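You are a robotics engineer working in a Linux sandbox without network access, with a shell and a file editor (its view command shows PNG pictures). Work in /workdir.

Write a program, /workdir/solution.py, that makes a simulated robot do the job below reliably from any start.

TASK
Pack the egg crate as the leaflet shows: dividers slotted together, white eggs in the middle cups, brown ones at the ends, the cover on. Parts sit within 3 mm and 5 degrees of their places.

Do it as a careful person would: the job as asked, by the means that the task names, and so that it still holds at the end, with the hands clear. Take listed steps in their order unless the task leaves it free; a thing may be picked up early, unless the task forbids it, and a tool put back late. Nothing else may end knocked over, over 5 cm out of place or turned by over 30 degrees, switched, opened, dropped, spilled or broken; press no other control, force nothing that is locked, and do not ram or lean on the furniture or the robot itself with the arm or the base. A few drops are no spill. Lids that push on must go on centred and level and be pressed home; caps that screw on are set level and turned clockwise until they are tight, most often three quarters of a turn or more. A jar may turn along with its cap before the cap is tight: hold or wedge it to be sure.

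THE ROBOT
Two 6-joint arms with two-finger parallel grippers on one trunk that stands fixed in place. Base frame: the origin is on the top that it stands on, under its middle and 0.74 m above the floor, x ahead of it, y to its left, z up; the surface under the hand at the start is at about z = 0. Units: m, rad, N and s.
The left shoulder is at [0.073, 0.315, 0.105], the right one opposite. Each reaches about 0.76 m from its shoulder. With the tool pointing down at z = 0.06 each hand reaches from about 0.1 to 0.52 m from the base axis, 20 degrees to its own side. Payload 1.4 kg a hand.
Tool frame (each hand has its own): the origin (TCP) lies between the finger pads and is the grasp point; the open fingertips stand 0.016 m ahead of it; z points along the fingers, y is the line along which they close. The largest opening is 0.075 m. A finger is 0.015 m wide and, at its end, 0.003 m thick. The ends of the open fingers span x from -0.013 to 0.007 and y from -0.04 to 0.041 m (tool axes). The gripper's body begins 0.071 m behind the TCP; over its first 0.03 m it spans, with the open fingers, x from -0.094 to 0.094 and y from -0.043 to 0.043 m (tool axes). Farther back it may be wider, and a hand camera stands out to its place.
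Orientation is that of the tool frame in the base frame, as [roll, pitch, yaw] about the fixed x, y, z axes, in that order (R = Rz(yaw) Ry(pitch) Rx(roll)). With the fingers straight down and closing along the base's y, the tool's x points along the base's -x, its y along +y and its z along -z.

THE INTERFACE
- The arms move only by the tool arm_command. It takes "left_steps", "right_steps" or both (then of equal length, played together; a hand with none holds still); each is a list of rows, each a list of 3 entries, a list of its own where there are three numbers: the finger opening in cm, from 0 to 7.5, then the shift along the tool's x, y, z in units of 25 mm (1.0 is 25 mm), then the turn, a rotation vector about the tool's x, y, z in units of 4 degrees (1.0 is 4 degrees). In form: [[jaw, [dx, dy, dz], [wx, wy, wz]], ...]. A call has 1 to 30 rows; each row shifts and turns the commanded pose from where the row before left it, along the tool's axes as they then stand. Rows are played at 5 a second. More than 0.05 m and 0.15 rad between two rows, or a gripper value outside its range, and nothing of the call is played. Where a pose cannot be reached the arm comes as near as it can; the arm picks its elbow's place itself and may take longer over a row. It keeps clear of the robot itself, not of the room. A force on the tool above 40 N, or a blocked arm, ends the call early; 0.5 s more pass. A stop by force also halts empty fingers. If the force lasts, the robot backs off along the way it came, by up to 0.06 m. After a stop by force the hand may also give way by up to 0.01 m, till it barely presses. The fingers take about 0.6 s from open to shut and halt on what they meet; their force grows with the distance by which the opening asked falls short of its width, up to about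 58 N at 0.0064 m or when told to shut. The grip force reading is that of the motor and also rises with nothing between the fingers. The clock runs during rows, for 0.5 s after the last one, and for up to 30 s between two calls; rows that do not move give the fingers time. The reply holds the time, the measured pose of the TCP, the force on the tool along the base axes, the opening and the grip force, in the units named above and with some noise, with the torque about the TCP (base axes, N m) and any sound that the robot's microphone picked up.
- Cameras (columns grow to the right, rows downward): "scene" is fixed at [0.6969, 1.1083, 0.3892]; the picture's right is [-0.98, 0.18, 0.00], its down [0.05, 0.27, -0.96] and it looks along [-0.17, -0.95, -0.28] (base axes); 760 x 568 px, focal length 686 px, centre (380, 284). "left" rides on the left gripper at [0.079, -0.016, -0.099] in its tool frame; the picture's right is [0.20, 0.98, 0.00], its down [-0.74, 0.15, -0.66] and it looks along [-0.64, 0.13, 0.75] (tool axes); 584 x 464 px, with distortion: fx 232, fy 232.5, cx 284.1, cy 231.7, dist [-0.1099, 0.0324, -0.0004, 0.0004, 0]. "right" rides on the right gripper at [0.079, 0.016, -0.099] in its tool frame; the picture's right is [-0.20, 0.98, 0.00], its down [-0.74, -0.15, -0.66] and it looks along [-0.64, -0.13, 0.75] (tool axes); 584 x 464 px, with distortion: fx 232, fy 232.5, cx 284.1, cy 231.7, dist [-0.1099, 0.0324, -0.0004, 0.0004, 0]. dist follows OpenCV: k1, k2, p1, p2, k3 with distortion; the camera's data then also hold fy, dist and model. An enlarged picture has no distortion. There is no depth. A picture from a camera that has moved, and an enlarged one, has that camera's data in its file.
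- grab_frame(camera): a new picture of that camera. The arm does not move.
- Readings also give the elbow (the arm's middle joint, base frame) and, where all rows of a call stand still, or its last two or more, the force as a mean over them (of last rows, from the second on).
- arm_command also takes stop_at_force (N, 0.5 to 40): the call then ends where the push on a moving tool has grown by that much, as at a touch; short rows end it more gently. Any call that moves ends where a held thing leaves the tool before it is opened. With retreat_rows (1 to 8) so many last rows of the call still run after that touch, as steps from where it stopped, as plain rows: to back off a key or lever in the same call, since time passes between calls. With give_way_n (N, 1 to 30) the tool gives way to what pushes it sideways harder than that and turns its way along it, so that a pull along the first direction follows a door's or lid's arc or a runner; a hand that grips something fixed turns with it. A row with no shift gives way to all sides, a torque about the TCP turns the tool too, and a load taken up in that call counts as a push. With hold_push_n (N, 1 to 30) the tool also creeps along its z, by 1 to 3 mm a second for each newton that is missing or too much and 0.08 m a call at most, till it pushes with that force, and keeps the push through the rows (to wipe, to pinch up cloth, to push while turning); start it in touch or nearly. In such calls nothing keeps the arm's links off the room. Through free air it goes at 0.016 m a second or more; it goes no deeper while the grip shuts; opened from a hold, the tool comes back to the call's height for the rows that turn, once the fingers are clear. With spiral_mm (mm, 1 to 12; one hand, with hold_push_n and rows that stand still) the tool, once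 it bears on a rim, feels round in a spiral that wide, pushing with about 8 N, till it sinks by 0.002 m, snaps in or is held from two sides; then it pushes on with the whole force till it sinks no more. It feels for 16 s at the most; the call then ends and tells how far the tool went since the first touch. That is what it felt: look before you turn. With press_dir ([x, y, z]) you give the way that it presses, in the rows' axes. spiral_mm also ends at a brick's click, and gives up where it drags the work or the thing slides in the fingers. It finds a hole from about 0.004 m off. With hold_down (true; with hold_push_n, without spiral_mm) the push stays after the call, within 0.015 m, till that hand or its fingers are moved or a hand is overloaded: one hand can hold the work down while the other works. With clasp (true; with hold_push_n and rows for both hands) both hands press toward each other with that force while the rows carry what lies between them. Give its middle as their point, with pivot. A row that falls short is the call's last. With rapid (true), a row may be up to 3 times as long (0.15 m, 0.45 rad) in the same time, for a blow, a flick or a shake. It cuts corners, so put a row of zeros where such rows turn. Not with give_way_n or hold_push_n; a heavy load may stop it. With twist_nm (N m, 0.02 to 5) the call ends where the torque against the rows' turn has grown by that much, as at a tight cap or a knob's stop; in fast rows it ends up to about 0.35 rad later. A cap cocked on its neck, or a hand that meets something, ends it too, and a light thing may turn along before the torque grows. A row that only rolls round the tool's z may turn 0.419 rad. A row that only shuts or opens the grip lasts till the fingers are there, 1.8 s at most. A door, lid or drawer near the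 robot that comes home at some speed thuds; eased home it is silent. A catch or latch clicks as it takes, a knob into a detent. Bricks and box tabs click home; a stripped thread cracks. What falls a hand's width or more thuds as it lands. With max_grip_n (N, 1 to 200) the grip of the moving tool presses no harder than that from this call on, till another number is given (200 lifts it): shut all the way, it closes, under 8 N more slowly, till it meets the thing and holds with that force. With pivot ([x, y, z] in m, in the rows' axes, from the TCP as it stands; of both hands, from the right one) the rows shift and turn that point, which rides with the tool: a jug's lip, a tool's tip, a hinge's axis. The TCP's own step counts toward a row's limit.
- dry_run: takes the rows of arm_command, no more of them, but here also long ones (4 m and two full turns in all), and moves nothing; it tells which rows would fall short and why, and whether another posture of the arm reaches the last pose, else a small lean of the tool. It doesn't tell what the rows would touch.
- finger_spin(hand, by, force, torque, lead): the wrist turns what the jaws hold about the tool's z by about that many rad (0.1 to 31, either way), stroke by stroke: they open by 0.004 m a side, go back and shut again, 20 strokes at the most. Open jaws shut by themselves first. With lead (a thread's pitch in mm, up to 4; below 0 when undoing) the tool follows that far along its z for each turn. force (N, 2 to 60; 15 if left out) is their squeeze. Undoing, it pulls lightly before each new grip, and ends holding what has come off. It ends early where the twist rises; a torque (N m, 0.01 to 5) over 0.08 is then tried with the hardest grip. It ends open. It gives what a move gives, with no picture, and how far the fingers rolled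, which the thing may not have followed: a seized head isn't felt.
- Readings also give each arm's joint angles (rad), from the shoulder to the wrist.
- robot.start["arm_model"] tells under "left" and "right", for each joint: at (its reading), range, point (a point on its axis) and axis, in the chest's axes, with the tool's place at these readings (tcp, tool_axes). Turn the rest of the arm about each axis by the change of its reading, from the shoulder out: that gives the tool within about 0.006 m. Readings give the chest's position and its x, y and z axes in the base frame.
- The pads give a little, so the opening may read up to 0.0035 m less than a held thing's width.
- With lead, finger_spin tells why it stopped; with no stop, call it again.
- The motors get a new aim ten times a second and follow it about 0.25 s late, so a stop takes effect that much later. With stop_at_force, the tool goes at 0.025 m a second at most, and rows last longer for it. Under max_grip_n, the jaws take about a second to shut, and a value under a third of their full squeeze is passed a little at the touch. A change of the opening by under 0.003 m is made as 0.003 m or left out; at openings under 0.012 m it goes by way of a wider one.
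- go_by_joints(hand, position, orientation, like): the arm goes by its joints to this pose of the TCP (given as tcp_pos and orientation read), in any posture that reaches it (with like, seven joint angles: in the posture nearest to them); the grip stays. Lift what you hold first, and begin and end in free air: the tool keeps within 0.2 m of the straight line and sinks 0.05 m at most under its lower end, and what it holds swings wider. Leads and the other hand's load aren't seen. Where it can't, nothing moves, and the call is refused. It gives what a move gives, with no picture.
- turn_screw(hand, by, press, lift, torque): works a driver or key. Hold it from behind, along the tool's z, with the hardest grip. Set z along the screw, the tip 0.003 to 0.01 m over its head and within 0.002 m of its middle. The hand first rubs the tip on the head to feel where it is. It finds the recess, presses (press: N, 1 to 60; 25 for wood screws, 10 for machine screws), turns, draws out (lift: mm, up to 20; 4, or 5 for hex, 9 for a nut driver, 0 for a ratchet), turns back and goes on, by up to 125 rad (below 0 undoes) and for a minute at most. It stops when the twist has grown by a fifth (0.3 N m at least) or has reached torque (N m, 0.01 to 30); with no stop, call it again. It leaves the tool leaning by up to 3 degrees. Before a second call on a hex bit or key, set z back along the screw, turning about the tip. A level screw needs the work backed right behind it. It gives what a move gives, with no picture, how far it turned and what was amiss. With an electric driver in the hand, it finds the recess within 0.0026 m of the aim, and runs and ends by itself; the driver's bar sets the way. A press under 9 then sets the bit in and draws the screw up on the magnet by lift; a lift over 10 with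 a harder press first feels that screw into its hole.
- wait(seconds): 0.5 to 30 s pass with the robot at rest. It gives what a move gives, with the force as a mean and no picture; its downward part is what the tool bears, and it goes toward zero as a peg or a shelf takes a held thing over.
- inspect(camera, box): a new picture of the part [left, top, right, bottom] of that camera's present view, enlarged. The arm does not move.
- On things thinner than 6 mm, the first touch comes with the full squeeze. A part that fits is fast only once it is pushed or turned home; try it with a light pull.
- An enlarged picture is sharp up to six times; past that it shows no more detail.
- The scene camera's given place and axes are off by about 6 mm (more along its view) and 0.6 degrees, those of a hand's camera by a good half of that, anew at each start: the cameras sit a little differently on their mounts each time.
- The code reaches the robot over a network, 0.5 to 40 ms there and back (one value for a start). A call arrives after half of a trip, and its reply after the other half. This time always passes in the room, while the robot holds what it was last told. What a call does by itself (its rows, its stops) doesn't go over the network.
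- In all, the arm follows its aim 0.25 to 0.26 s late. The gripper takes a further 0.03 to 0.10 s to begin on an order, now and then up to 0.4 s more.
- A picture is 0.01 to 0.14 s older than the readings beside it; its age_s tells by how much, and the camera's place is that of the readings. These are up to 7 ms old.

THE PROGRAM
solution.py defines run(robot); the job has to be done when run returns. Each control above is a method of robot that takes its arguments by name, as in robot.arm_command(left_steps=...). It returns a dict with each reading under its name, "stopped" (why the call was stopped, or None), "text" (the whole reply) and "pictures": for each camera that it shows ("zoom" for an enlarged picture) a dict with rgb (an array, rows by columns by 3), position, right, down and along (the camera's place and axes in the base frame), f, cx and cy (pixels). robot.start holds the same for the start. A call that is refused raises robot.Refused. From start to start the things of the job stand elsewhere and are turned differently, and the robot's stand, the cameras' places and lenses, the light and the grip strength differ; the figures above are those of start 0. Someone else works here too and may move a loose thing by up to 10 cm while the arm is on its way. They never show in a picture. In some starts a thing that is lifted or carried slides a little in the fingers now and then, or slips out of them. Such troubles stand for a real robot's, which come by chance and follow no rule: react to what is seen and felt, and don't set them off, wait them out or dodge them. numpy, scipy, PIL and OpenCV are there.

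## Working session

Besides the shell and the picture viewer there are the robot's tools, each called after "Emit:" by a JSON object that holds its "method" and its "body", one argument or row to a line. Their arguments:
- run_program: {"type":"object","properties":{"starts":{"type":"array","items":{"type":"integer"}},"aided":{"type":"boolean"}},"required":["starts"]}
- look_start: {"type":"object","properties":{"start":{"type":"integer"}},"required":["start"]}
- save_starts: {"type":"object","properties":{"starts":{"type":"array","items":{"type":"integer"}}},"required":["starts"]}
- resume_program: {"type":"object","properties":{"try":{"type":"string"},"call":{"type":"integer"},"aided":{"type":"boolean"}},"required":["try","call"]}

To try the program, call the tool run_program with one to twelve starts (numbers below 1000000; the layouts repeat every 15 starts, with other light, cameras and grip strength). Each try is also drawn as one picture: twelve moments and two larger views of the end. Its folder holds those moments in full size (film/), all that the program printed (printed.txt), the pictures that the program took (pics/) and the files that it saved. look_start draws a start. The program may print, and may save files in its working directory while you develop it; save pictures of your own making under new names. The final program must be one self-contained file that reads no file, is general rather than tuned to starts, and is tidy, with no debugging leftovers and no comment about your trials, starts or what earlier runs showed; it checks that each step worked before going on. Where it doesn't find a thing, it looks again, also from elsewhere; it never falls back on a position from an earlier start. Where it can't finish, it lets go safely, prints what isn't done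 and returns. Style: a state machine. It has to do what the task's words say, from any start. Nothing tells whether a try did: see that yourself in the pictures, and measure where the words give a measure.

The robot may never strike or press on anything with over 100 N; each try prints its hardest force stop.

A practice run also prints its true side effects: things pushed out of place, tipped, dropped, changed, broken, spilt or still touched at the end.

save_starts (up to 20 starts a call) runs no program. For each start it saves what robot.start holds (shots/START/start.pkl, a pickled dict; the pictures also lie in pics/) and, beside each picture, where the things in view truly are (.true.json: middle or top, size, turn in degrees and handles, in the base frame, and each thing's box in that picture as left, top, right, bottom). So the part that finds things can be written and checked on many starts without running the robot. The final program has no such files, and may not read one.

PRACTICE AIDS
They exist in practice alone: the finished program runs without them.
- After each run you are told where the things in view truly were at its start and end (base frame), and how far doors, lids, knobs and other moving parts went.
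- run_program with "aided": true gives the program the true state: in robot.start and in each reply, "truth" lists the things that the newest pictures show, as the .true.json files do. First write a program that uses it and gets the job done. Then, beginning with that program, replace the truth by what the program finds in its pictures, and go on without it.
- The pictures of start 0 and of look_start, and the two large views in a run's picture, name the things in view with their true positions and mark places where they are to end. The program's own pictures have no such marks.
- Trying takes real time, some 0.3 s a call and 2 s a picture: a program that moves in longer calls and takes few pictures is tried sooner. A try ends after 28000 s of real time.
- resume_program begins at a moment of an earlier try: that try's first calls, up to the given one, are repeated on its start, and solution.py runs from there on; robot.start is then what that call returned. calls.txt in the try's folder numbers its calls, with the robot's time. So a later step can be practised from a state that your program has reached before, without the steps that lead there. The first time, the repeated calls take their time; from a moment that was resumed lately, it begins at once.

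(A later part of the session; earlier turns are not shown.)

```bash
cd /workdir; cat src/04_parts.py; cat dev/hooks.py dev/job.py dev/sum.py dev/sh.sh
```

```text
# ---------------------------------------------------------------- the parts

def mm(*values):
    return np.array(values, float) * MM


CRATE_FEET, FLOOR_Z, WALL_Z = mm(3, 8, 24)
DIVIDER_HEIGHT = 26 * MM
HALF_LENGTH = {"long": 91.5 * MM, "short": 61.5 * MM}
CRATE_CUPS = [mm(x, y, 38) for x in (-60, 0, 60) for y in (-30, 30)]
BOARD_CUPS = [mm(x, y, 38) for x in (-78, 0, 78) for y in (-39, 39)]
# Divider frames lie in the middle of the lower edge, x along the divider.
RACK_SLOTS = [("long", flat(0, 45 * MM, 0, 6 * MM)), ("short", flat(0, 0, 0, 6 * MM)),
              ("short", flat(0, -45 * MM, 0, 6 * MM))]
CRATE_SLOTS = [("long", flat(0, 0, 0, FLOOR_Z)), ("short", flat(-30 * MM, 0, math.pi / 2, FLOOR_Z)),
               ("short", flat(30 * MM, 0, math.pi / 2, FLOOR_Z))]


def crate_shape():
    shape = Shape().box(mm(-107, 107), mm(-77, 77), mm(0.7, 7.4), WOOD)
    shape.box(mm(-88, 88), mm(-58, 58), mm(1, 8), FLOOR, 0)
    for s in (-1, 1):
        shape.box(mm(-97, 97), s * mm(62.5, 67), mm(7, 24), WOOD)
        shape.box(s * mm(92.5, 97), mm(-67, 67), mm(7, 24), WOOD)
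        for span in (mm(-92.5, -32.7), mm(-27.3, 27.3), mm(32.7, 92.5)):
            shape.box(span, s * mm(58, 62.5), mm(7, 24), WOOD)
        for span in (mm(-62.5, -2.7), mm(2.7, 62.5)):
            shape.box(s * mm(88, 92.5), span, mm(7, 24), WOOD)
    for x, y, _ in CRATE_CUPS:
        shape.ring(x, y, *mm(15.5, 21, 8, 21))
    return shape


def divider_shape(kind):
    shape, end = Shape(), HALF_LENGTH[kind] / MM - 0.15
    teeth = [(-end, -32.6), (-27.4, 27.4), (32.6, end)] if kind == "long" else [(-end, -2.6), (2.6, end)]
    outlines = [[(-end, 0), (end, 0), (end, 12.5), (-end, 12.5)]]
    outlines += [[(a, 12.5), (b, 12.5), (b, 23.4), (b - 2.6, 26), (a + 2.6, 26), (a, 23.4)] for a, b in teeth]
    for outline in outlines:
        shape.hull([mm(x, y, z if kind == "long" else 26 - z) for x, z in outline for y in (-2, 2)], TEAK, 3 * MM, 8)
    return shape


def rack_shape():
    shape = Shape().box(mm(-40, 40), mm(-65, 65), mm(0.5, 5.6), WOOD)
    for y, s, t in itertools.product((-45, 0, 45), (-1, 1), (-1, 1)):
        shape.box(s * mm(12.2, 23.7), mm(y + 3.4 * t, y + 10.9 * t), mm(5.6, 13.8), WOOD)
    return shape


def board_shape():
    shape = Shape().box(mm(-115, 115), mm(-71.5, 71.5), mm(0.5, 5.8), WOOD)
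    for x, y, _ in BOARD_CUPS:
        shape.ring(x, y, *mm(15.5, 21, 6, 19))
    return shape


def cover_shape():
    shape = Shape()
    wall = ((0, 0), (0, 66), (6, 66), (6, 2.6), (3, 0))
    for s in (-1, 1):
        shape.hull([mm(x, s * (74.5 - d), z) for x in (-104.5, 104.5) for d, z in wall], WOOD)
        shape.hull([mm(s * (104.5 - d), y, z) for y in (-74.5, 74.5) for d, z in wall], WOOD)
        shape.box(mm(-104.4, 104.4), s * mm(52.6, 74.4), mm(66, 70.8), WOOD)
    shape.box(mm(-104.4, 104.4), mm(-12.9, 12.9), mm(66, 70.8), WOOD)
    return shape.box(mm(-39.2, 39.2), mm(-7.4, 7.4), mm(70.8, 92.2), HANDLE)


def leaflet_shape():
    """A tent of card; it is known by the drawings on its face."""
    side = ((-97, 0), (-97, 4), (52, 266), (58, 264), (97, 0))
    shape = Shape().hull([mm(x, y, z) for x in (-210, 210) for y, z in side], PAPER, 0)
    up, out = unit([0, 149, 262]), unit([0, -262, 149])
    for drawing in (((56, 15), (56, 113), (194.5, 113), (194.5, 15)),
                    ((-95, 47), (-93, 78), (-60, 127), (39, 94), (40, 67), (7, 13)),
                    ((-199, 47), (-198, 68), (-177, 100), (-109, 77), (-109, 57), (-131, 25)),
                    ((-199, 182), (-177, 221), (-109, 199), (-131, 159))):
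        shape.hull([mm(x, -97, 4) + (s * up + d * out) * MM for x, s in drawing for d in (-1, 0.2)], FLOOR, 6 * MM)
    return shape


SHAPES = {"leaflet": leaflet_shape(), "cover": cover_shape(), "crate": crate_shape(), "board": board_shape(),
          "rack": rack_shape(), "long": divider_shape("long"), "short": divider_shape("short"),
          "brown": EggShape(BROWN), "white": EggShape(WHITE), "egg": EggShape(BROWN)}
EGG_COUNT = {"white": 2, "brown": 4}


# ======== DEV HOOKS
import pickle as _pk, time as _tm
np.set_printoptions(precision=2,suppress=True,linewidth=170)
def fmt(d): return '('+' '.join(f'{x*1e3:.1f}' for x in d[:3])+' | '+' '.join(f'{x/DEG:.2f}' for x in d[3:])+')'
def truth_T(th,z=0): return flat(th['centre'][0],th['centre'][1],th['yaw']*DEG,z)
import builtins as _bi
_LOG=open('log.txt','w')
def print(*a,**k): _bi.print(*a,**k,file=_LOG,flush=True)
_N=[0]; OBS=[]; CASES=[]; LAST={}
import sys as _sys, types as _ty
_m=_ty.ModuleType('sol'); _sys.modules['sol']=_m
for _c in (Shape,EggShape,Group,Body): _c.__module__='sol'; setattr(_m,_c.__name__,_c)
_vinit=View.__init__
def _vinit2(self,picture): _vinit(self,picture); self.picture=picture; self.truth=LAST.get('truth')
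View.__init__=_vinit2
CAP=[600]
class Spy:
    def __init__(s,r): s.r=r; s.start=r.start; s.Refused=r.Refused; s.n=0
    def __getattr__(s,k):
        def f(**a):
            if s.n>CAP[0]: raise RuntimeError('call cap')
            out=getattr(s.r,k)(**a); s.n+=1; LAST['n']=s.n
            if out.get('truth'): LAST['any']=out['truth']
            if out.get('pictures'): LAST['truth']=out.get('truth')
            for key in out:
                if any(x in key for x in('sound','heard','reach','short','microphone')): print('   !!',key,out[key])
            return out
        return f
def true_things(name=''):
    t=LAST.get('truth') or []
    t=t['things'] if isinstance(t,dict) else t
    return [x for x in t if name in x['name']]
def dev_run(body):
    def run(robot):
        t=robot.start.get('truth'); ALL['start']=(t['things'] if isinstance(t,dict) and 'things' in t else t['scene']['things'] if isinstance(t,dict) else t)
        try: body(Spy(robot))
        finally: _pk.dump(OBS,open('obs.pkl','wb')); _pk.dump(CASES,open('cases.pkl','wb'))
    return run
def _draw(view,body,others):
    e=Edges(view,body,others)
    if not hasattr(view,'canvas'): view.canvas=view.rgb.copy()
    if not len(e): return
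    px=view.project(apply(body.T,e.points)); f,m=e.search(body.T,1.5,0.6)
    for p,q,mm_ in zip(px,f,m):
        ok=mm_>0.4 and np.linalg.norm(p-q)<1.05
        cv2.circle(view.canvas,(int(p[0]*16),int(p[1]*16)),11,(0,255,0) if ok else (255,0,0),-1,cv2.LINE_AA,4)
def _name(shape):
    for k,v in SHAPES.items():
        if v is shape: return k
    return 'G:'+_name(shape.bodies[0].shape) if isinstance(shape,Group) else 'hand'
_sp=search_pose; SAVE=[1]
def search_pose(view,body,doubt,others=()):
    fit=_sp(view,body,doubt,others)
    if not hasattr(view,'n'): _N[0]+=1; view.n=_N[0]
    who=_sys._getframe(1).f_code.co_name
    if who!='search': print(f'     {who} v{view.n} {view.camera.name} {_name(body.shape)} at {fit.T[:3,3]*1e3} s{fit.support:.2f} n{fit.count}'+(f' axis {fit.T[:3,2]}' if who=='refined' else ''))
    if who in('confirm','count_eggs','refined') and fit.support>.4 or not hasattr(view,'canvas'):
        _draw(view,Body(body.shape,fit.T),others) if who!='search' else setattr(view,'canvas',view.rgb.copy()); cv2.imwrite(f'v{view.n:03d}.jpg',view.canvas[...,::-1],[1,92])
    return fit
_search=World.search
def _search2(self,view,frame,extra=0.0):
    fit=_search(self,view,frame,extra)
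    b=frame.body()
    print(f'   see v{view.n} {view.camera.name} {frame.name}{" wide" if np.any(extra) else ""}: s{fit.support:.2f} n{fit.count} {fmt(gap(b.T,fit.T))}')
    _draw(view,Body(b.shape,fit.T),self.occluders(view,frame))
    cv2.imwrite(f'v{view.n:03d}.jpg',view.canvas[...,::-1],[1,92])
    if view.camera.name!='scene' and fit.info is not None and frame in self.large and frame.holder is Table or frame in self.arms and fit.info is not None:
        a=view.camera.arm; OBS.append(dict(n=view.n,arm=a.name,read=a.read.copy(),aim=a.aim.copy(),given=view.camera.given,mount=view.camera.mount.value.copy(),load=a.load and a.load.name,name=frame.name,rel=inv(view.T)@fit.T,info=turned(fit.info,view.T[:3,:3].T),s=fit.support,count=fit.count,truth=[t for t in (LAST.get('any') or []) if 'crate' in t['name'] or 'leaflet' in t['name']]))
    if SAVE[0] and frame.name in SAVE: CASES.append(dict(n=view.n,cam=view.camera.name,pic=view.picture,VT=view.T.copy(),name=frame.name,body=b,fit=fit.T,s=fit.support,doubt=self.chart.doubt(frame,view.camera)+extra,others=self.occluders(view,frame),held=getattr(frame,'holder',None) in self.arms,truth=getattr(view,'truth',None)))
    return fit
World.search=_search2
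_loosen=Thing.loosen
def _loosen2(self,doubt):
    if _sys._getframe(1).f_code.co_name=='accept': print('   JUMP',self.name)
    _loosen(self,doubt)
Thing.loosen=_loosen2
_aloosen=Arm.loosen
def _aloosen2(self,d): print('   JUMP hand'); _aloosen(self,d)
Arm.loosen=_aloosen2
ALL={}
def compare(w):
    t=list(ALL.get('start') or []); out=[]
    for th in w.things:
        if not th.known or th.name in('board','rack') or th.holder is w.rack and th.name=='short': continue
        key={'long':'long div','short':'short div','crate':'egg crate','egg':'hen'}.get(th.name,th.name)
        c=[x for x in t if key in x['name']]
        if not c: out.append(th.name+'?'); continue
        x=min(c,key=lambda x:np.linalg.norm(th.at[:2]-x['centre'][:2])); d=np.linalg.norm(th.at[:2]-x['centre'][:2])*1e3
        if th.name in EGGS: out.append(f"{th.name[0]}{d:.0f}"+('' if th.place else f"(tilt {angle(th.T[:3,2],Z)/DEG:.0f}/{x.get('tilt')} h{math.atan2(th.T[1,2],th.T[0,2])/DEG:.0f})"))
        else: out.append(f"{th.name[:4]} {d:.0f}/{math.remainder(yaw_of(th.T)/DEG-x['yaw'],180):.1f}")
    return ' '.join(out)
_play=Arm.play
VERB=[1]
def _play2(self,aims,**o):
    try: _play(self,aims,**o)
    finally:
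        if VERB[0]: print(f'      {self.name[0]} {len(aims)}r at {self.at*1e3} lag {fmt(gap(self.read,self.aim))} F{self.force} w{self.width*1e3:.1f} g{self.squeeze}')
Arm.play=_play2

def _truth():
    t=LAST.get('any') or []
    return t['things'] if isinstance(t,dict) else t
def _near(thing):
    mid=apply(thing.T,(thing.shape.corners.min(0)+thing.shape.corners.max(0))/2)
    key={'long':'long div','short':'short div','crate':'egg crate','egg':'hen'}.get(thing.name,thing.name)
    c=[x for x in _truth() if key in x['name']]
    if not c: return ''
    x=min(c,key=lambda x:np.linalg.norm(mid-x['centre']))
    return f"TRUE d{(mid-x['centre'])*1e3} tilt {x.get('tilt')} (est {angle(thing.T[:3,2],Z)/DEG:.1f})"
def _wrap(name):
    f=getattr(Job,name)
    def g(self):
        print(f'== {name} call {LAST.get("n")} cpu {_tm.process_time()-_T0:.0f}')
        if name=='recover': LAST['sb']=LAST.get('sb',0)+1
        r=f(self)
        if name=='search': print('   missing',self.survey.missing(),compare(self.world))
        if name=='choose' and r==self.take:
            p=self.plan; T=p.thing.T@p.hold
            print(f'   PLAN {p.arm.name} {p.thing.name} at {p.thing.at*1e3} {[k for k,v in globals().items() if v is p.handling][0]} cost {p.cost:.2f} tilt {angle(T[:3,2],-Z)/DEG:.0f} -> {p.place.kind} {p.place.T[:3,3]*1e3}')
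        if name in('put','take'): print('   ',self.plan.thing.name,_near(self.plan.thing))
        if name=='inspect':
            for t in self.world.contents(self.world.crate): print('   INSP',t.name,t.place and fmt(gap(np.eye(4),inv(t.place.T)@t.T)),_near(t))
        return r
    setattr(Job,name,g)
_T0=_tm.process_time()
for _n in ('search','choose','take','put','drag','inspect','recover','retire'): _wrap(_n)
_steer=Hands.steer
def _steer2(self,arm,miss,drop):
    print(f'      steer z {arm.load.at[2]*1e3:.1f} miss {fmt(miss)} drop {drop*1e3:.1f} Fz {arm.force[2]}')
    return _steer(self,arm,miss,drop)
Hands.steer=_steer2
_grip=Arm.grip
def _grip2(self,*a):
    _grip(self,*a); print(f'      grip {a} -> {self.width*1e3:.1f} {self.squeeze}')
Arm.grip=_grip2
_look=Hands.look
def _look2(self,camera,*things,**k):
    try: _look(self,camera,*things,**k)
    finally:
        w=self.world; c=[x for x in _truth() if 'egg crate' in x['name']]
        for a in w.arms:
            if a.load and c and w.crate in things:
                th=a.load; mid=apply(th.T,(th.shape.corners.min(0)+th.shape.corners.max(0))/2)
                key={'long':'long div','short':'short div'}.get(th.name,th.name); xs=[x for x in _truth() if key in x['name']]
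                if xs:
                    x=min(xs,key=lambda x:np.linalg.norm(mid-x['centre'])); C=truth_T(c[0],CRATE_FEET)
                    if C[:3,0]@w.crate.T[:3,0]<0: C=C@flat(0,0,math.pi)
                    d=apply(inv(w.crate.T),mid)-apply(inv(C),x['centre'])
                    print(f"   HELD {th.name} est-true {d*1e3} yaw {math.remainder((yaw_of(th.T)-yaw_of(w.crate.T))/DEG-x['yaw']+c[0]['yaw'],180):.1f} tilt {x.get('tilt')}/{angle(th.T[:3,2],Z)/DEG:.1f}")
Hands.look=_look2
SAVE[:]=[1,'long','short','cover']; VERB[0]=0
def _body(robot):
    job=Job(robot)
    try: job.run()
    except Exception:
        import traceback; print(traceback.format_exc()); _bi.print(traceback.format_exc()[-600:])
    _bi.print(f'setbacks {LAST.get("sb",0)} reseats {job.reseats} open {[g.kind for g in job.open_goals()]} calls {LAST.get("n")} cpu {_tm.process_time()-_T0:.0f}')
run=dev_run(_body)
import sys,glob,re
# sum.py run [start] [-v]: short account of runs
a=[x for x in sys.argv[1:] if x!='-v']; V='-v' in sys.argv
for d in sorted(glob.glob(f'/workdir/runs/{int(a[0]):03d}_start{a[1] if len(a)>1 else "*"}'),key=lambda d:int(d.split('start')[1])):
    print('####',d.split('/')[-1]); L=open(d+'/log.txt').read().split('\n'); out=[]; insp=[]; steer=0; call=0
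    for l in L:
        if l.startswith('=='):
            call=l.split()[3]
            if steer>4: out.append(f'<{steer} pecks>')
            steer=0
            if insp: out.append('INSP '+' '.join(insp)); insp=[]
            if l.split()[1] in('drag','search') and call!='None': out.append(f'{l.split()[1].upper()}@{call}')
        elif 'steer' in l: steer+=1
        elif 'PLAN' in l:
            m=re.match(r' *PLAN (\w+) (\w+) at \[(.*?)\] (\w+) cost (\S+) tilt (\S+) -> (\w+) \[(.*?)\]',l); p=m[3].split(); q=m[8].split()
            odd=m[4] not in('BY_EDGE','BY_SHELL') or m[7] in('egg','spot') or m[2] in('brown','white') and abs(float(p[2])-38)>2.5
            out.append(f'{m[1][0].upper()}:{m[2]}/{m[6]}'+(f'({m[4][3:]} {float(p[0]):.0f},{float(p[1]):.0f},{float(p[2]):.0f}->{m[7]} {float(q[0]):.0f},{float(q[1]):.0f})' if odd else ''))
        elif 'INSP' in l:
            m=re.search(r'INSP (\w+).*tilt (\S+) \(est (\S+)\)',l)
            if m: insp.append(f'{m[1][0]}{m[2]}/{m[3]}')
        elif 'missing' in l: out.append('['+l.strip()[8:(200 if V or call=='None' else 8+l.strip()[8:].index(']')+1)]+']')
        elif 'JUMP' in l: out.append('J:'+l.split()[1])
        elif re.search(r'Setback|!!|Error|sit well|Not done|packed',l): out.append(f'\n  *{call} {l.strip()[:110]}*')
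    print(' '.join(out))
#!/bin/sh
# sh.sh run_dir from to [width]
awk -v a=$2 -v b=$3 '/^== /{c=$4+0} c>=a && c<=b' /workdir/runs/$1/log.txt | sed 's/^ *//; s/miss //; s/steer //; s/^see //' | grep -v -E "^(refined|count_eggs|find|confirm) " | cut -c1-${4:-100}
```

```bash
cd /workdir; cat src/05_robot.py src/06_map.py src/07_arm.py
```

```text
# ---------------------------------------------------------------- the robot's build

SIDES = {"left": 1, "right": -1}
SHOULDER = mm(60, 300, 105)
SHOULDER_OFFSET, UPPER_ARM, FOREARM, WRIST_LINK = mm(20, 264, 252.2, 74)
CRANK = 0.2402
WRIST = mm(-44, 0, -166.3)
# Joints: swing, shoulder, elbow, wrist pitch, wrist bend, roll.
JOINT_LOW = np.array([-2.5, -1.536, 0.17, -1.536, -1.536, -2.059])
JOINT_HIGH = np.array([2.5, 2.059, 2.814, 1.536, 1.536, 2.059])
# With the elbow straighter than this, the hand is slow to come to rest where its readings say.
STRETCHED = 0.45
SAG_PER_METRE = np.array([[0, 1.5, 0, 0, 0, 0], [0, 1.5, 2, 0, 0, 0], [0, 1.5, 2, 2.5, 0, 0]]) * DEG
STAND_TILT = -1.1 * DEG
WIDEST = 75 * MM
TIP = 16 * MM
# Cross-sections of a finger: z, then its span in x and in y from the pad's face.
FINGER_LEVELS = mm((16, -7.1, 5.3, 0, 2.7), (-11.1, -29.3, 6, 0.6, 7.3), (-50.7, -63.1, 6.7, 3.3, 23.6))


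def shoulder(side):
    return SHOULDER * (1, side, 1)


def inverse_kinematics(T, side):
    """Joint angles for tool poses; out of reach, the elbow is beyond its limits."""
    x, z = T[..., :3, 0], T[..., :3, 2]
    wrist = T[..., :3, 3] + T[..., :3, :3] @ WRIST - shoulder(side)
    heading = np.arctan2(wrist[..., 1], wrist[..., 0])
    out = np.stack([np.cos(heading), np.sin(heading), 0 * heading], -1)
    bend = np.arcsin(np.clip((z * np.cross(Z, out)).sum(-1), -1, 1))
    pitch = np.arctan2((z * out).sum(-1), z[..., 2]) % (2 * math.pi)
    r = np.hypot(wrist[..., 0], wrist[..., 1]) - SHOULDER_OFFSET - WRIST_LINK * np.sin(pitch)
    h = wrist[..., 2] - WRIST_LINK * np.cos(pitch)
    cosine = (r * r + h * h - UPPER_ARM ** 2 - FOREARM ** 2) / (2 * UPPER_ARM * FOREARM)
    elbow = np.arccos(np.clip(cosine, -1, 1))
    lift = np.arctan2(r, h) - np.arctan2(FOREARM * np.sin(elbow), UPPER_ARM + FOREARM * np.cos(elbow))
    x0 = out * np.cos(pitch)[..., None] - Z * np.sin(pitch)[..., None]
    roll = np.arctan2((np.cross(x0, x) * z).sum(-1), (x0 * x).sum(-1))
    return np.stack([heading, lift, elbow, pitch - lift - elbow - CRANK, bend, roll], -1)


def forward_kinematics(q, side):
    """Tool poses for joint angles, and the corners of the arm from the shoulder to the wrist."""
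    heading, lift, elbow, pitch, bend, roll = np.moveaxis(np.asarray(q)[..., None], -2, 0)
    pitch = pitch + lift + elbow + CRANK
    out = X * np.cos(heading) + Y * np.sin(heading)
    joints = [shoulder(side) + SHOULDER_OFFSET * out]
    links = ((UPPER_ARM, lift), (FOREARM * math.sin(CRANK), lift + elbow + CRANK - math.pi / 2),
             (FOREARM * math.cos(CRANK), lift + elbow + CRANK), (WRIST_LINK, pitch))
    for length, slope in links:
        joints.append(joints[-1] + length * (out * np.sin(slope) + Z * np.cos(slope)))
    z = (out * np.sin(pitch) + Z * np.cos(pitch)) * np.cos(bend) + np.cross(Z, out) * np.sin(bend)
    x0 = out * np.cos(pitch) - Z * np.sin(pitch)
    x = x0 * np.cos(roll) + np.cross(z, x0) * np.sin(roll)
    T = np.zeros(x.shape[:-1] + (4, 4))
    T[..., :3, :3], T[..., 3, 3] = np.stack([x, np.cross(z, x), z], -1), 1
    T[..., :3, 3] = joints[-1] - T[..., :3, :3] @ WRIST
    return T, np.stack(joints, -2)


def slack(q):
    """How far the joints are from their nearest limit; negative out of reach."""
    return np.minimum(q - JOINT_LOW, JOINT_HIGH - q).min(-1)


def leaned(tools, pivots, side, strained, leans):
    """Tool poses leaned outward about their pivots, by one angle after the other while they are `strained`."""
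    axes, result = unit(np.cross(tools[:, :3, 3] - shoulder(side), Z)), tools.copy()
    for lean in leans:
        some = np.flatnonzero(strained(result))
        if not len(some):
            break
        R = turn(axes[some] * lean)
        result[some, :3, :3] = R @ tools[some, :3, :3]
        result[some, :3, 3] = np.einsum("nij,nj->ni", R, (tools[:, :3, 3] - pivots)[some]) + pivots[some]
    return result


def sag(q):
    """How far the joints give under the arm's weight, unseen by their readings."""
    slopes = np.cumsum(q[..., 1:4], -1) + (0, 0, CRANK)
    return (np.sin(slopes) * (UPPER_ARM, FOREARM, 130 * MM)) @ SAG_PER_METRE


@functools.lru_cache(maxsize=64)
def hand_shape(width, side):
    """The gripper at this opening; only the fingers carry edge points."""
    shape, half = Shape(), width / 2
    for s in (-1, 1):
        for levels in zip(FINGER_LEVELS, FINGER_LEVELS[1:]):
            shape.hull([(x, s * (half + y), z) for z, x0, x1, y0, y1 in levels for x in (x0, x1) for y in (y0, y1)],
                       HAND, 2 * MM)
        shape.box(mm(-90, 14), s * np.array([0, half + 28 * MM]), mm(-72, -52), HAND, 0)
    shape.box(mm(-94, 14), mm(-48, 48), mm(-96, -72), HAND, 0)
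    shape.box(mm(-78, -10), mm(-36, 36), mm(-136, -96), HAND, 0)
    shape.box(mm(-120, -10), mm(-36, 36), mm(-200, -136), HAND, 0)
    return shape.box(mm(82, 106), mm(-14, 14) - side * 16 * MM, mm(-130, -103), HAND, 0)


@functools.lru_cache(maxsize=64)
def hand_points(width, side):
    """Points over the gripper's surface, closest at the fingertips."""
    points = []
    for z in mm(16, 11, 5, -2, -11, -24, -37, -50.7):
        x0, x1, y0, y1 = (np.interp(-z, -FINGER_LEVELS[:, 0], FINGER_LEVELS[:, k]) for k in range(1, 5))
        points += [(x, s * (width / 2 + y), z) for x in np.linspace(x0, x1, 4) for y in (y0, y1) for s in (-1, 1)]
    ys = np.linspace(-1, 1, 5)
    points += itertools.product(np.linspace(-90, 14, 5) * MM, ys * (width / 2 + 28 * MM), mm(-54, -72))
    points += itertools.product(np.linspace(-94, 14, 3) * MM, ys[::2] * 48 * MM, mm(-74, -98))
    points += itertools.product(mm(-124, -65, -4), mm(-42, 42), mm(-134, -200))
    points += itertools.product(mm(20, 50, 76, 94, 112), mm(-19, 0, 19) - side * 16 * MM, mm(-134, -92))
    return np.array(points)


def limb(a, b, radius):
    """An eight-sided bar from a to b."""
    ring = [(radius * math.cos(t), radius * math.sin(t)) for t in np.arange(8) * math.pi / 4]
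    ends = (-0.6 * radius, np.linalg.norm(b - a) + 0.6 * radius)
    return Body(Shape().hull([(x, y, z) for x, y in ring for z in ends], HAND, 0), pose(swing(Z, b - a), a))


LIMB_RADIUS = 42 * MM
TRUNK = [limb(mm(0, 0, 0), mm(0, 0, 45), 50 * MM), limb(mm(0, 0, 70), mm(-170, 0, 540), 30 * MM)]
TRUNK += [limb(shoulder(side) * (1, 1, 0), shoulder(side), 55 * MM) for side in SIDES.values()]


# ---------------------------------------------------------------- the map

class Estimate:
    """A pose, or a row of six angles, that the map keeps up to date."""

    def __init__(self, value, index):
        self.value, self.index = value, index

    def move(self, step):
        self.value = nudged(self.value, step) if self.value.ndim == 2 else self.value + step


class Map:
    """A Kalman filter over the poses of the scene camera and the things, and the errors of the hands.

    A frame is anything with a pose `T` that follows from its list of `estimates`."""

    def __init__(self):
        self.cov, self.estimates = np.zeros((0, 0)), []

    def add(self, value, doubt):
        self.estimates.append(Estimate(value, slice(len(self.cov), len(self.cov) + 6)))
        self.cov = block_diag(self.cov, doubt)
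        return self.estimates[-1]

    def fade(self, estimate, share, doubt):
        """Keeps this share of what is known about an estimate's error and adds new doubt."""
        self.cov[estimate.index] *= share
        self.cov[:, estimate.index] *= share
        self.cov[estimate.index, estimate.index] += doubt

    def jacobian(self, frame, origin):
        """How the frame, as seen from `origin`, moves with each estimate."""
        T, base = frame.T, origin.T
        J = np.zeros((6, len(self.cov)))
        for estimate in {*frame.estimates, *origin.estimates}:
            kept = estimate.value
            for k, step in enumerate(1e-5 * np.eye(6)):
                estimate.move(step)
                J[:, estimate.index.start + k] = gap(T, base @ inv(origin.T) @ frame.T) / 1e-5
                estimate.value = kept
        return J

    def doubt(self, frame, origin):
        J = self.jacobian(frame, origin)
        return J @ self.cov @ J.T + spread(0.1 * MM, 0.05 * DEG)

    def update(self, frame, origin, miss, noise):
        """Takes in that the frame, as seen from `origin`, lies off its estimate by `miss`."""
        J = self.jacobian(frame, origin)
        gain = np.linalg.solve(J @ self.cov @ J.T + noise, J @ self.cov).T
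        self.cov -= gain @ J @ self.cov
        self.cov = (self.cov + self.cov.T) / 2
        step = gain @ miss
        for estimate in self.estimates:
            estimate.move(step[estimate.index])


class Table:
    """The frame of the things that stand by themselves."""
    T, estimates, known = np.eye(4), [], True


def resting(shift, yaw):
    """Doubt about a thing that stands flat."""
    return spread([shift, shift, 0.3 * MM], [0.1 * DEG, 0.1 * DEG, yaw])


class Place:
    """A slot, a cup or another seat on a holder, and the kind of thing that it takes."""

    def __init__(self, holder, kind, offset):
        self.holder, self.kind, self.offset = holder, kind, offset

    @property
    def T(self):
        return self.holder.T @ self.offset


class Thing:
    """A part of the scene. Its estimate is its pose on its `holder`: the table, another thing or a hand."""

    def __init__(self, chart, name):
        self.chart, self.name, self.holder, self.place, self.found = chart, name, Table, None, False
        self.estimate = chart.add(np.eye(4), np.eye(6))

    @property
    def shape(self):
        return SHAPES[self.name]

    @property
    def known(self):
        return self.found and self.holder.known

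    @property
    def offset(self):
        return self.estimate.value

    @property
    def T(self):
        return self.holder.T @ self.offset

    @property
    def estimates(self):
        return [self.estimate, *self.holder.estimates]

    @property
    def at(self):
        return self.T[:3, 3]

    def body(self):
        return Body(self.shape, self.T)

    def put(self, holder, T, doubt, place=None):
        """Starts afresh from pose T on that holder, with the doubt along the holder's axes."""
        self.holder, self.estimate.value, self.place, self.found = holder, T, place, True
        self.chart.fade(self.estimate, 0, doubt)

    def loosen(self, doubt):
        """Adds doubt given along the base axes."""
        self.chart.fade(self.estimate, 1, turned(doubt, self.holder.T[:3, :3].T))


class SceneCamera:
    """The fixed camera, which sits a little off its given place."""

    def __init__(self, robot, chart):
        self.name, self.whole = "scene", View(robot.start["pictures"]["scene"])
        self.estimates = [chart.add(self.whole.T, turned(spread(mm(6, 6, 9), 0.6 * DEG), self.whole.T))]

    @property
    def T(self):
        return self.estimates[0].value

    def took(self, view):
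        view.camera, view.T = self, self.T
        return view


# ---------------------------------------------------------------- the arms

ROW_SHIFT, ROW_TURN = 25 * MM, 4 * DEG
JOINT_DOUBT = np.diag((np.array([0.8, 0.7, 0.8, 2.3, 1.3, 1.3]) * DEG) ** 2)
POSTURE_DOUBT = spread(1.5 * MM, 0.4 * DEG)
PLAY = spread(0.3 * MM, 0.1 * DEG)


class Setback(Exception):
    """A step didn't work; the job looks at how things stand and tries again."""


def key_width(width):
    return round(width / (0.5 * MM)) * 0.5 * MM


def distance_between(A, B):
    d = gap(A, B)
    return math.hypot(np.linalg.norm(d[:3]), 0.25 * np.linalg.norm(d[3:]))


def eased(count):
    """Shares of a way for so many rows, slow at both ends."""
    speed = np.minimum(np.minimum(np.arange(count) + 0.5, count - np.arange(count) - 0.5), 2.0)
    return np.cumsum(speed) / speed.sum()


class HandCamera:
    """The camera on a gripper. Its mount is found from where the fingers show."""

    def __init__(self, arm, chart, picture):
        self.arm, self.name, self.whole = arm, arm.name, View(picture)
        self.given = inv(arm.read) @ self.whole.T
        self.mount = chart.add(self.given, spread(mm(3.5, 2.5, 4), 0.35 * DEG))
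        self.estimates = [self.mount, *arm.estimates]

    @property
    def T(self):
        return self.arm.T @ self.mount.value

    def took(self, view):
        self.arm.read = view.T @ inv(self.given)
        self.arm.drift()
        view.camera, view.T = self, self.T
        return view


class Arm:
    """One arm: `aim` is the pose commanded, `read` the pose read and `T` the true pose as far as it is known."""
    known = True

    def __init__(self, robot, chart, name):
        self.robot, self.chart, self.name, self.side = robot, chart, name, SIDES[name]
        self.take(robot.start)
        self.aim = self.home = self.last_seen = self.read
        self.jaw, self.load = WIDEST, None
        self.stand = chart.add(pose(turn(Y * STAND_TILT), shoulder(self.side)), spread(2 * MM, np.array([0.3, 0.6, 0.1]) * DEG))
        self.offsets = chart.add(np.zeros(6), JOINT_DOUBT)
        self.varying = chart.add(np.eye(4), POSTURE_DOUBT)
        self.estimates = [self.stand, self.offsets, self.varying]
        self.camera = HandCamera(self, chart, robot.start["pictures"][name])

    def take(self, reply):
        R = Rotation.from_euler("xyz", reply[f"{self.name}_orientation"]).as_matrix()
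        self.read = pose(R, reply[f"{self.name}_tcp_pos"])
        self.width, self.squeeze = reply[f"{self.name}_grip_width"], reply[f"{self.name}_grasp_force"]
        self.force = np.array(reply[f"{self.name}_ft_force"])

    def true_for(self, read):
        q = inverse_kinematics(read, self.side)
        T = self.stand.value @ pose(p=-shoulder(self.side)) @ self.rejointed(read, q, q + self.offsets.value + sag(q))
        T[..., :3, :3] = self.varying.value[:3, :3] @ T[..., :3, :3]
        T[..., :3, 3] += self.varying.value[:3, 3]
        return T

    def solve(self, true):
        """For true tool poses: the poses on a level stand, their joint angles, and the readings of those joints."""
        T = np.array(true)
        T[..., :3, :3] = self.varying.value[:3, :3].T @ T[..., :3, :3]
        T[..., :3, 3] -= self.varying.value[:3, 3]
        T = pose(p=shoulder(self.side)) @ inv(self.stand.value) @ T
        q = inverse_kinematics(T, self.side)
        return T, q, q - self.offsets.value - sag(q - self.offsets.value)

    def rejointed(self, T, old, new):
        return forward_kinematics(new, self.side)[0] @ np.linalg.inv(forward_kinematics(old, self.side)[0]) @ T

    def read_for(self, true):
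        return self.rejointed(*self.solve(true))

    @property
    def T(self):
        return self.true_for(self.read)

    @property
    def at(self):
        return self.T[:3, 3]

    def joints(self, true):
        """The joint readings for true tool poses; a straight elbow stays so."""
        _, q, readings = self.solve(true)
        return np.where(q[..., 2:3] > 0, readings, q)

    def hovering(self, tools, height, pivot=None):
        """True tool poses raised by a height, and leaned outward about the pivot as far as the joints need it."""
        def strained(T):
            q = self.joints(T)
            return (slack(q) < 0.05) | (q[:, 2] < STRETCHED)

        tools = pose(p=Z * height) @ tools.reshape(-1, 4, 4)
        pivots = tools[:, :3, 3] if pivot is None else np.tile(pivot + Z * height, (len(tools), 1))
        return leaned(tools, pivots, self.side, strained, np.arange(1.5 * DEG, height * 0.25 * DEG / MM, 1.5 * DEG))

    def drift(self):
        """The part of the hand's error that goes with the posture is forgotten as the arm moves on."""
        way = distance_between(self.last_seen, self.read)
        if way > 0.3 * MM:
            share = math.exp(-0.5 * (way / 0.22) ** 2)
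            self.varying.value = between(np.eye(4), self.varying.value, share)
            self.chart.fade(self.varying, share, (1 - share ** 2) * POSTURE_DOUBT + PLAY)
            self.last_seen = self.read

    def loosen(self, doubt):
        self.chart.fade(self.varying, 1, doubt)

    def body(self):
        return Body(hand_shape(key_width(self.width), self.side), self.T)

    def bodies(self):
        corners = forward_kinematics(inverse_kinematics(self.read, self.side), self.side)[1]
        return [self.body(), *(limb(a, b, LIMB_RADIUS) for a, b in zip(corners, corners[1:]))]

    # ---- moving

    def playable(self, aims):
        """These aims within the joints' limits, and with more rows where the elbow is nearly straight."""
        def strained(T):
            q = inverse_kinematics(T, self.side)
            return (q[:, 2] < 0.1) | (q[:, 3] > JOINT_HIGH[3] - 0.01)

        aims = np.array(aims)
        path = np.array([self.aim, *leaned(aims, aims[:, :3, 3], self.side, strained, np.arange(1, 30) * 0.5 * DEG)])
        elbow, rows = np.maximum(inverse_kinematics(path, self.side)[:, 2], JOINT_LOW[2]), []
        for a, b, stretch in zip(path, path[1:], np.diff(1 / elbow)):
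            count = math.ceil(max(abs(stretch) / 0.12, distance_between(a, b) / (36 * MM), 1))
            rows += [between(a, b, (k + 1) / count) for k in range(count)]
        return rows + rows[-1:] * (4 if elbow[-4:].min() < STRETCHED else 0)

    def play(self, aims, **options):
        """Plays a row for each pose."""
        aims = self.playable(aims)
        for first in range(0, len(aims), 30):
            rows = []
            for aim in aims[first:first + 30]:
                step = inv(self.aim) @ aim
                rows.append([self.jaw * 100, (step[:3, 3] / ROW_SHIFT).tolist(),
                             (turn_vector(step[:3, :3]) / ROW_TURN).tolist()])
                self.aim = aim
            reply = self.robot.arm_command(**{f"{self.name}_steps": rows}, **options)
            self.take(reply)
            if reply["stopped"] or distance_between(self.aim, self.read) > 40 * MM:
                self.aim = self.read
                raise Setback(f"the {self.name} arm stopped: {reply['stopped'] or 'it fell short'}")

    def shift(self, d, pace=20 * MM):
        """Shifts and turns the hand along a straight line, by the base axes."""
        way = max(np.linalg.norm(d[:3]) / pace, np.linalg.norm(d[3:]) / min(4 * pace, 0.12))
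        count = math.ceil(way) + (2 if way > 1 else 0)
        start = self.aim
        self.play([nudged(start, d * share) for share in eased(max(count, 1))] + [nudged(start, d)])

    def rise(self, height, pace=20 * MM):
        self.shift(np.r_[0, 0, height, 0, 0, 0], pace)

    def move(self, goal, pace=20 * MM):
        self.shift(gap(self.read, self.read_for(goal)), pace)

    def settle(self, goal, shift=0.8 * MM, tilt=0.4 * DEG, tries=5):
        """Works against friction and sag until the hand is at the goal; tells whether it got there."""
        for attempt in range(tries + 1):
            miss = gap(self.read, self.read_for(goal))
            if np.linalg.norm(miss[:3]) < shift and np.linalg.norm(miss[3:]) < tilt:
                return True
            if attempt == tries or np.linalg.norm(gap(self.read, self.aim)[:3]) > 15 * MM:
                return False
            self.shift(miss)

    def grip(self, width, force=200):
        self.jaw = width
        self.play([self.aim], max_grip_n=force)

    # ---- keeping clear

    def clearance(self, tools, width, bodies, load=None, cap=35 * MM):
        """For each true tool pose, how far the hand, the arm and these points of a load stay from the bodies."""
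        points = hand_points(key_width(width), self.side)
        points = points if load is None else np.vstack([points, load])
        points = points @ tools[:, :3, :3].swapaxes(1, 2) + tools[:, None, :3, 3]
        corners = forward_kinematics(self.joints(tools), self.side)[1]
        arm = np.concatenate([corners[:, 1:], *(corners[:, 2:3] * k + corners[:, 3:4] * (1 - k) for k in (0.25, 0.5, 0.75))], 1)
        result = np.minimum(np.minimum(points[..., 2].min(1), arm[..., 2].min(1) - LIMB_RADIUS), cap)
        for body in bodies:
            result = np.minimum(result, body.distance(points, cap).min(1))
            result = np.minimum(result, body.distance(arm, cap + LIMB_RADIUS).min(1) - LIMB_RADIUS)
        return result

    def load_points(self):
        if self.load is not None:
            points = self.load.shape.points
            return apply(self.load.offset, points[::len(points) // 250 + 1])

    def routes(self, start, goal):
        """Lists of postures that lead from one to the other, the short ones first."""
        def raised(q):
            T = forward_kinematics(q, self.side)[0]
            lifted = [inverse_kinematics(shifted(T, Z * h), self.side) for h in mm(25, 50, 90)]
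            return lifted + [q + (0, -up, fold, pitch, 0, 0) for up, fold, pitch in
                             ((0.15, 0, 0), (0.3, 0, 0), (0.3, 0.2, 0.2), (0.55, 0.2, 0), (0.8, 0.6, 0), (1.0, 0.5, -0.3))]

        def usable(postures):
            return [[]] + [[q] for q in postures if slack(q) > 0.02]

        routes = [[start, *a, *b, goal] for a in usable(raised(start)) for b in usable(raised(goal))]
        routes += [[start, *a, goal] for a in usable(raised((start + goal) / 2))[1:]]
        routes += [[start, *a, *b, goal] for a, b in zip(*(usable(q + DRAWS[k::8] * 0.35 - (0, 0.3, 0, 0, 0, 0))
                                                           for k, q in enumerate((start, goal))))]
        return sorted(routes, key=lambda route: np.linalg.norm(np.diff(route, axis=0) * (1, 1.3, 1, 0.5, 0.4, 0.3), axis=1).sum())

    def travel(self, goal, bodies, margin=30 * MM, pace=32 * MM):
        """Goes to a true pose along a way that keeps clear of the bodies; tells whether there is one."""
        start, end = inverse_kinematics(self.read, self.side), self.joints(goal)
        if min(slack(start) + 0.2, slack(end)) < 0:
            return False
        for route in self.routes(start, end):
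            postures = np.vstack([start, *(np.linspace(a, b, math.ceil(np.abs(b - a).max() / 0.025) + 2)[1:]
                                           for a, b in zip(route, route[1:]))])
            tools = forward_kinematics(postures, self.side)[0]
            turns = np.linalg.norm(turn_vector(tools[1:, :3, :3] @ tools[:-1, :3, :3].swapaxes(1, 2)), axis=1)
            way = np.r_[0, np.cumsum(np.maximum(np.linalg.norm(np.diff(tools[:, :3, 3], axis=0), axis=1), 0.3 * turns))]
            room = self.clearance(self.true_for(tools), max(self.width, self.jaw), bodies, self.load_points())
            need = np.minimum(room[0] + 0.2 * way, room[-1] + 0.2 * (way[-1] - way)) - 2 * MM
            if (room >= np.minimum(need, margin)).all():
                stops = eased(math.ceil(way[-1] / pace) + 2) * way[-1]
                aims = forward_kinematics(np.column_stack([np.interp(stops, way, q) for q in postures.T]), self.side)[0]
                lag = gap(self.read, self.aim)
                self.play([nudged(aim, lag * max(0, 0.75 - k / 4)) for k, aim in enumerate(aims)] + [aims[-1]])
                return True
        return False
```

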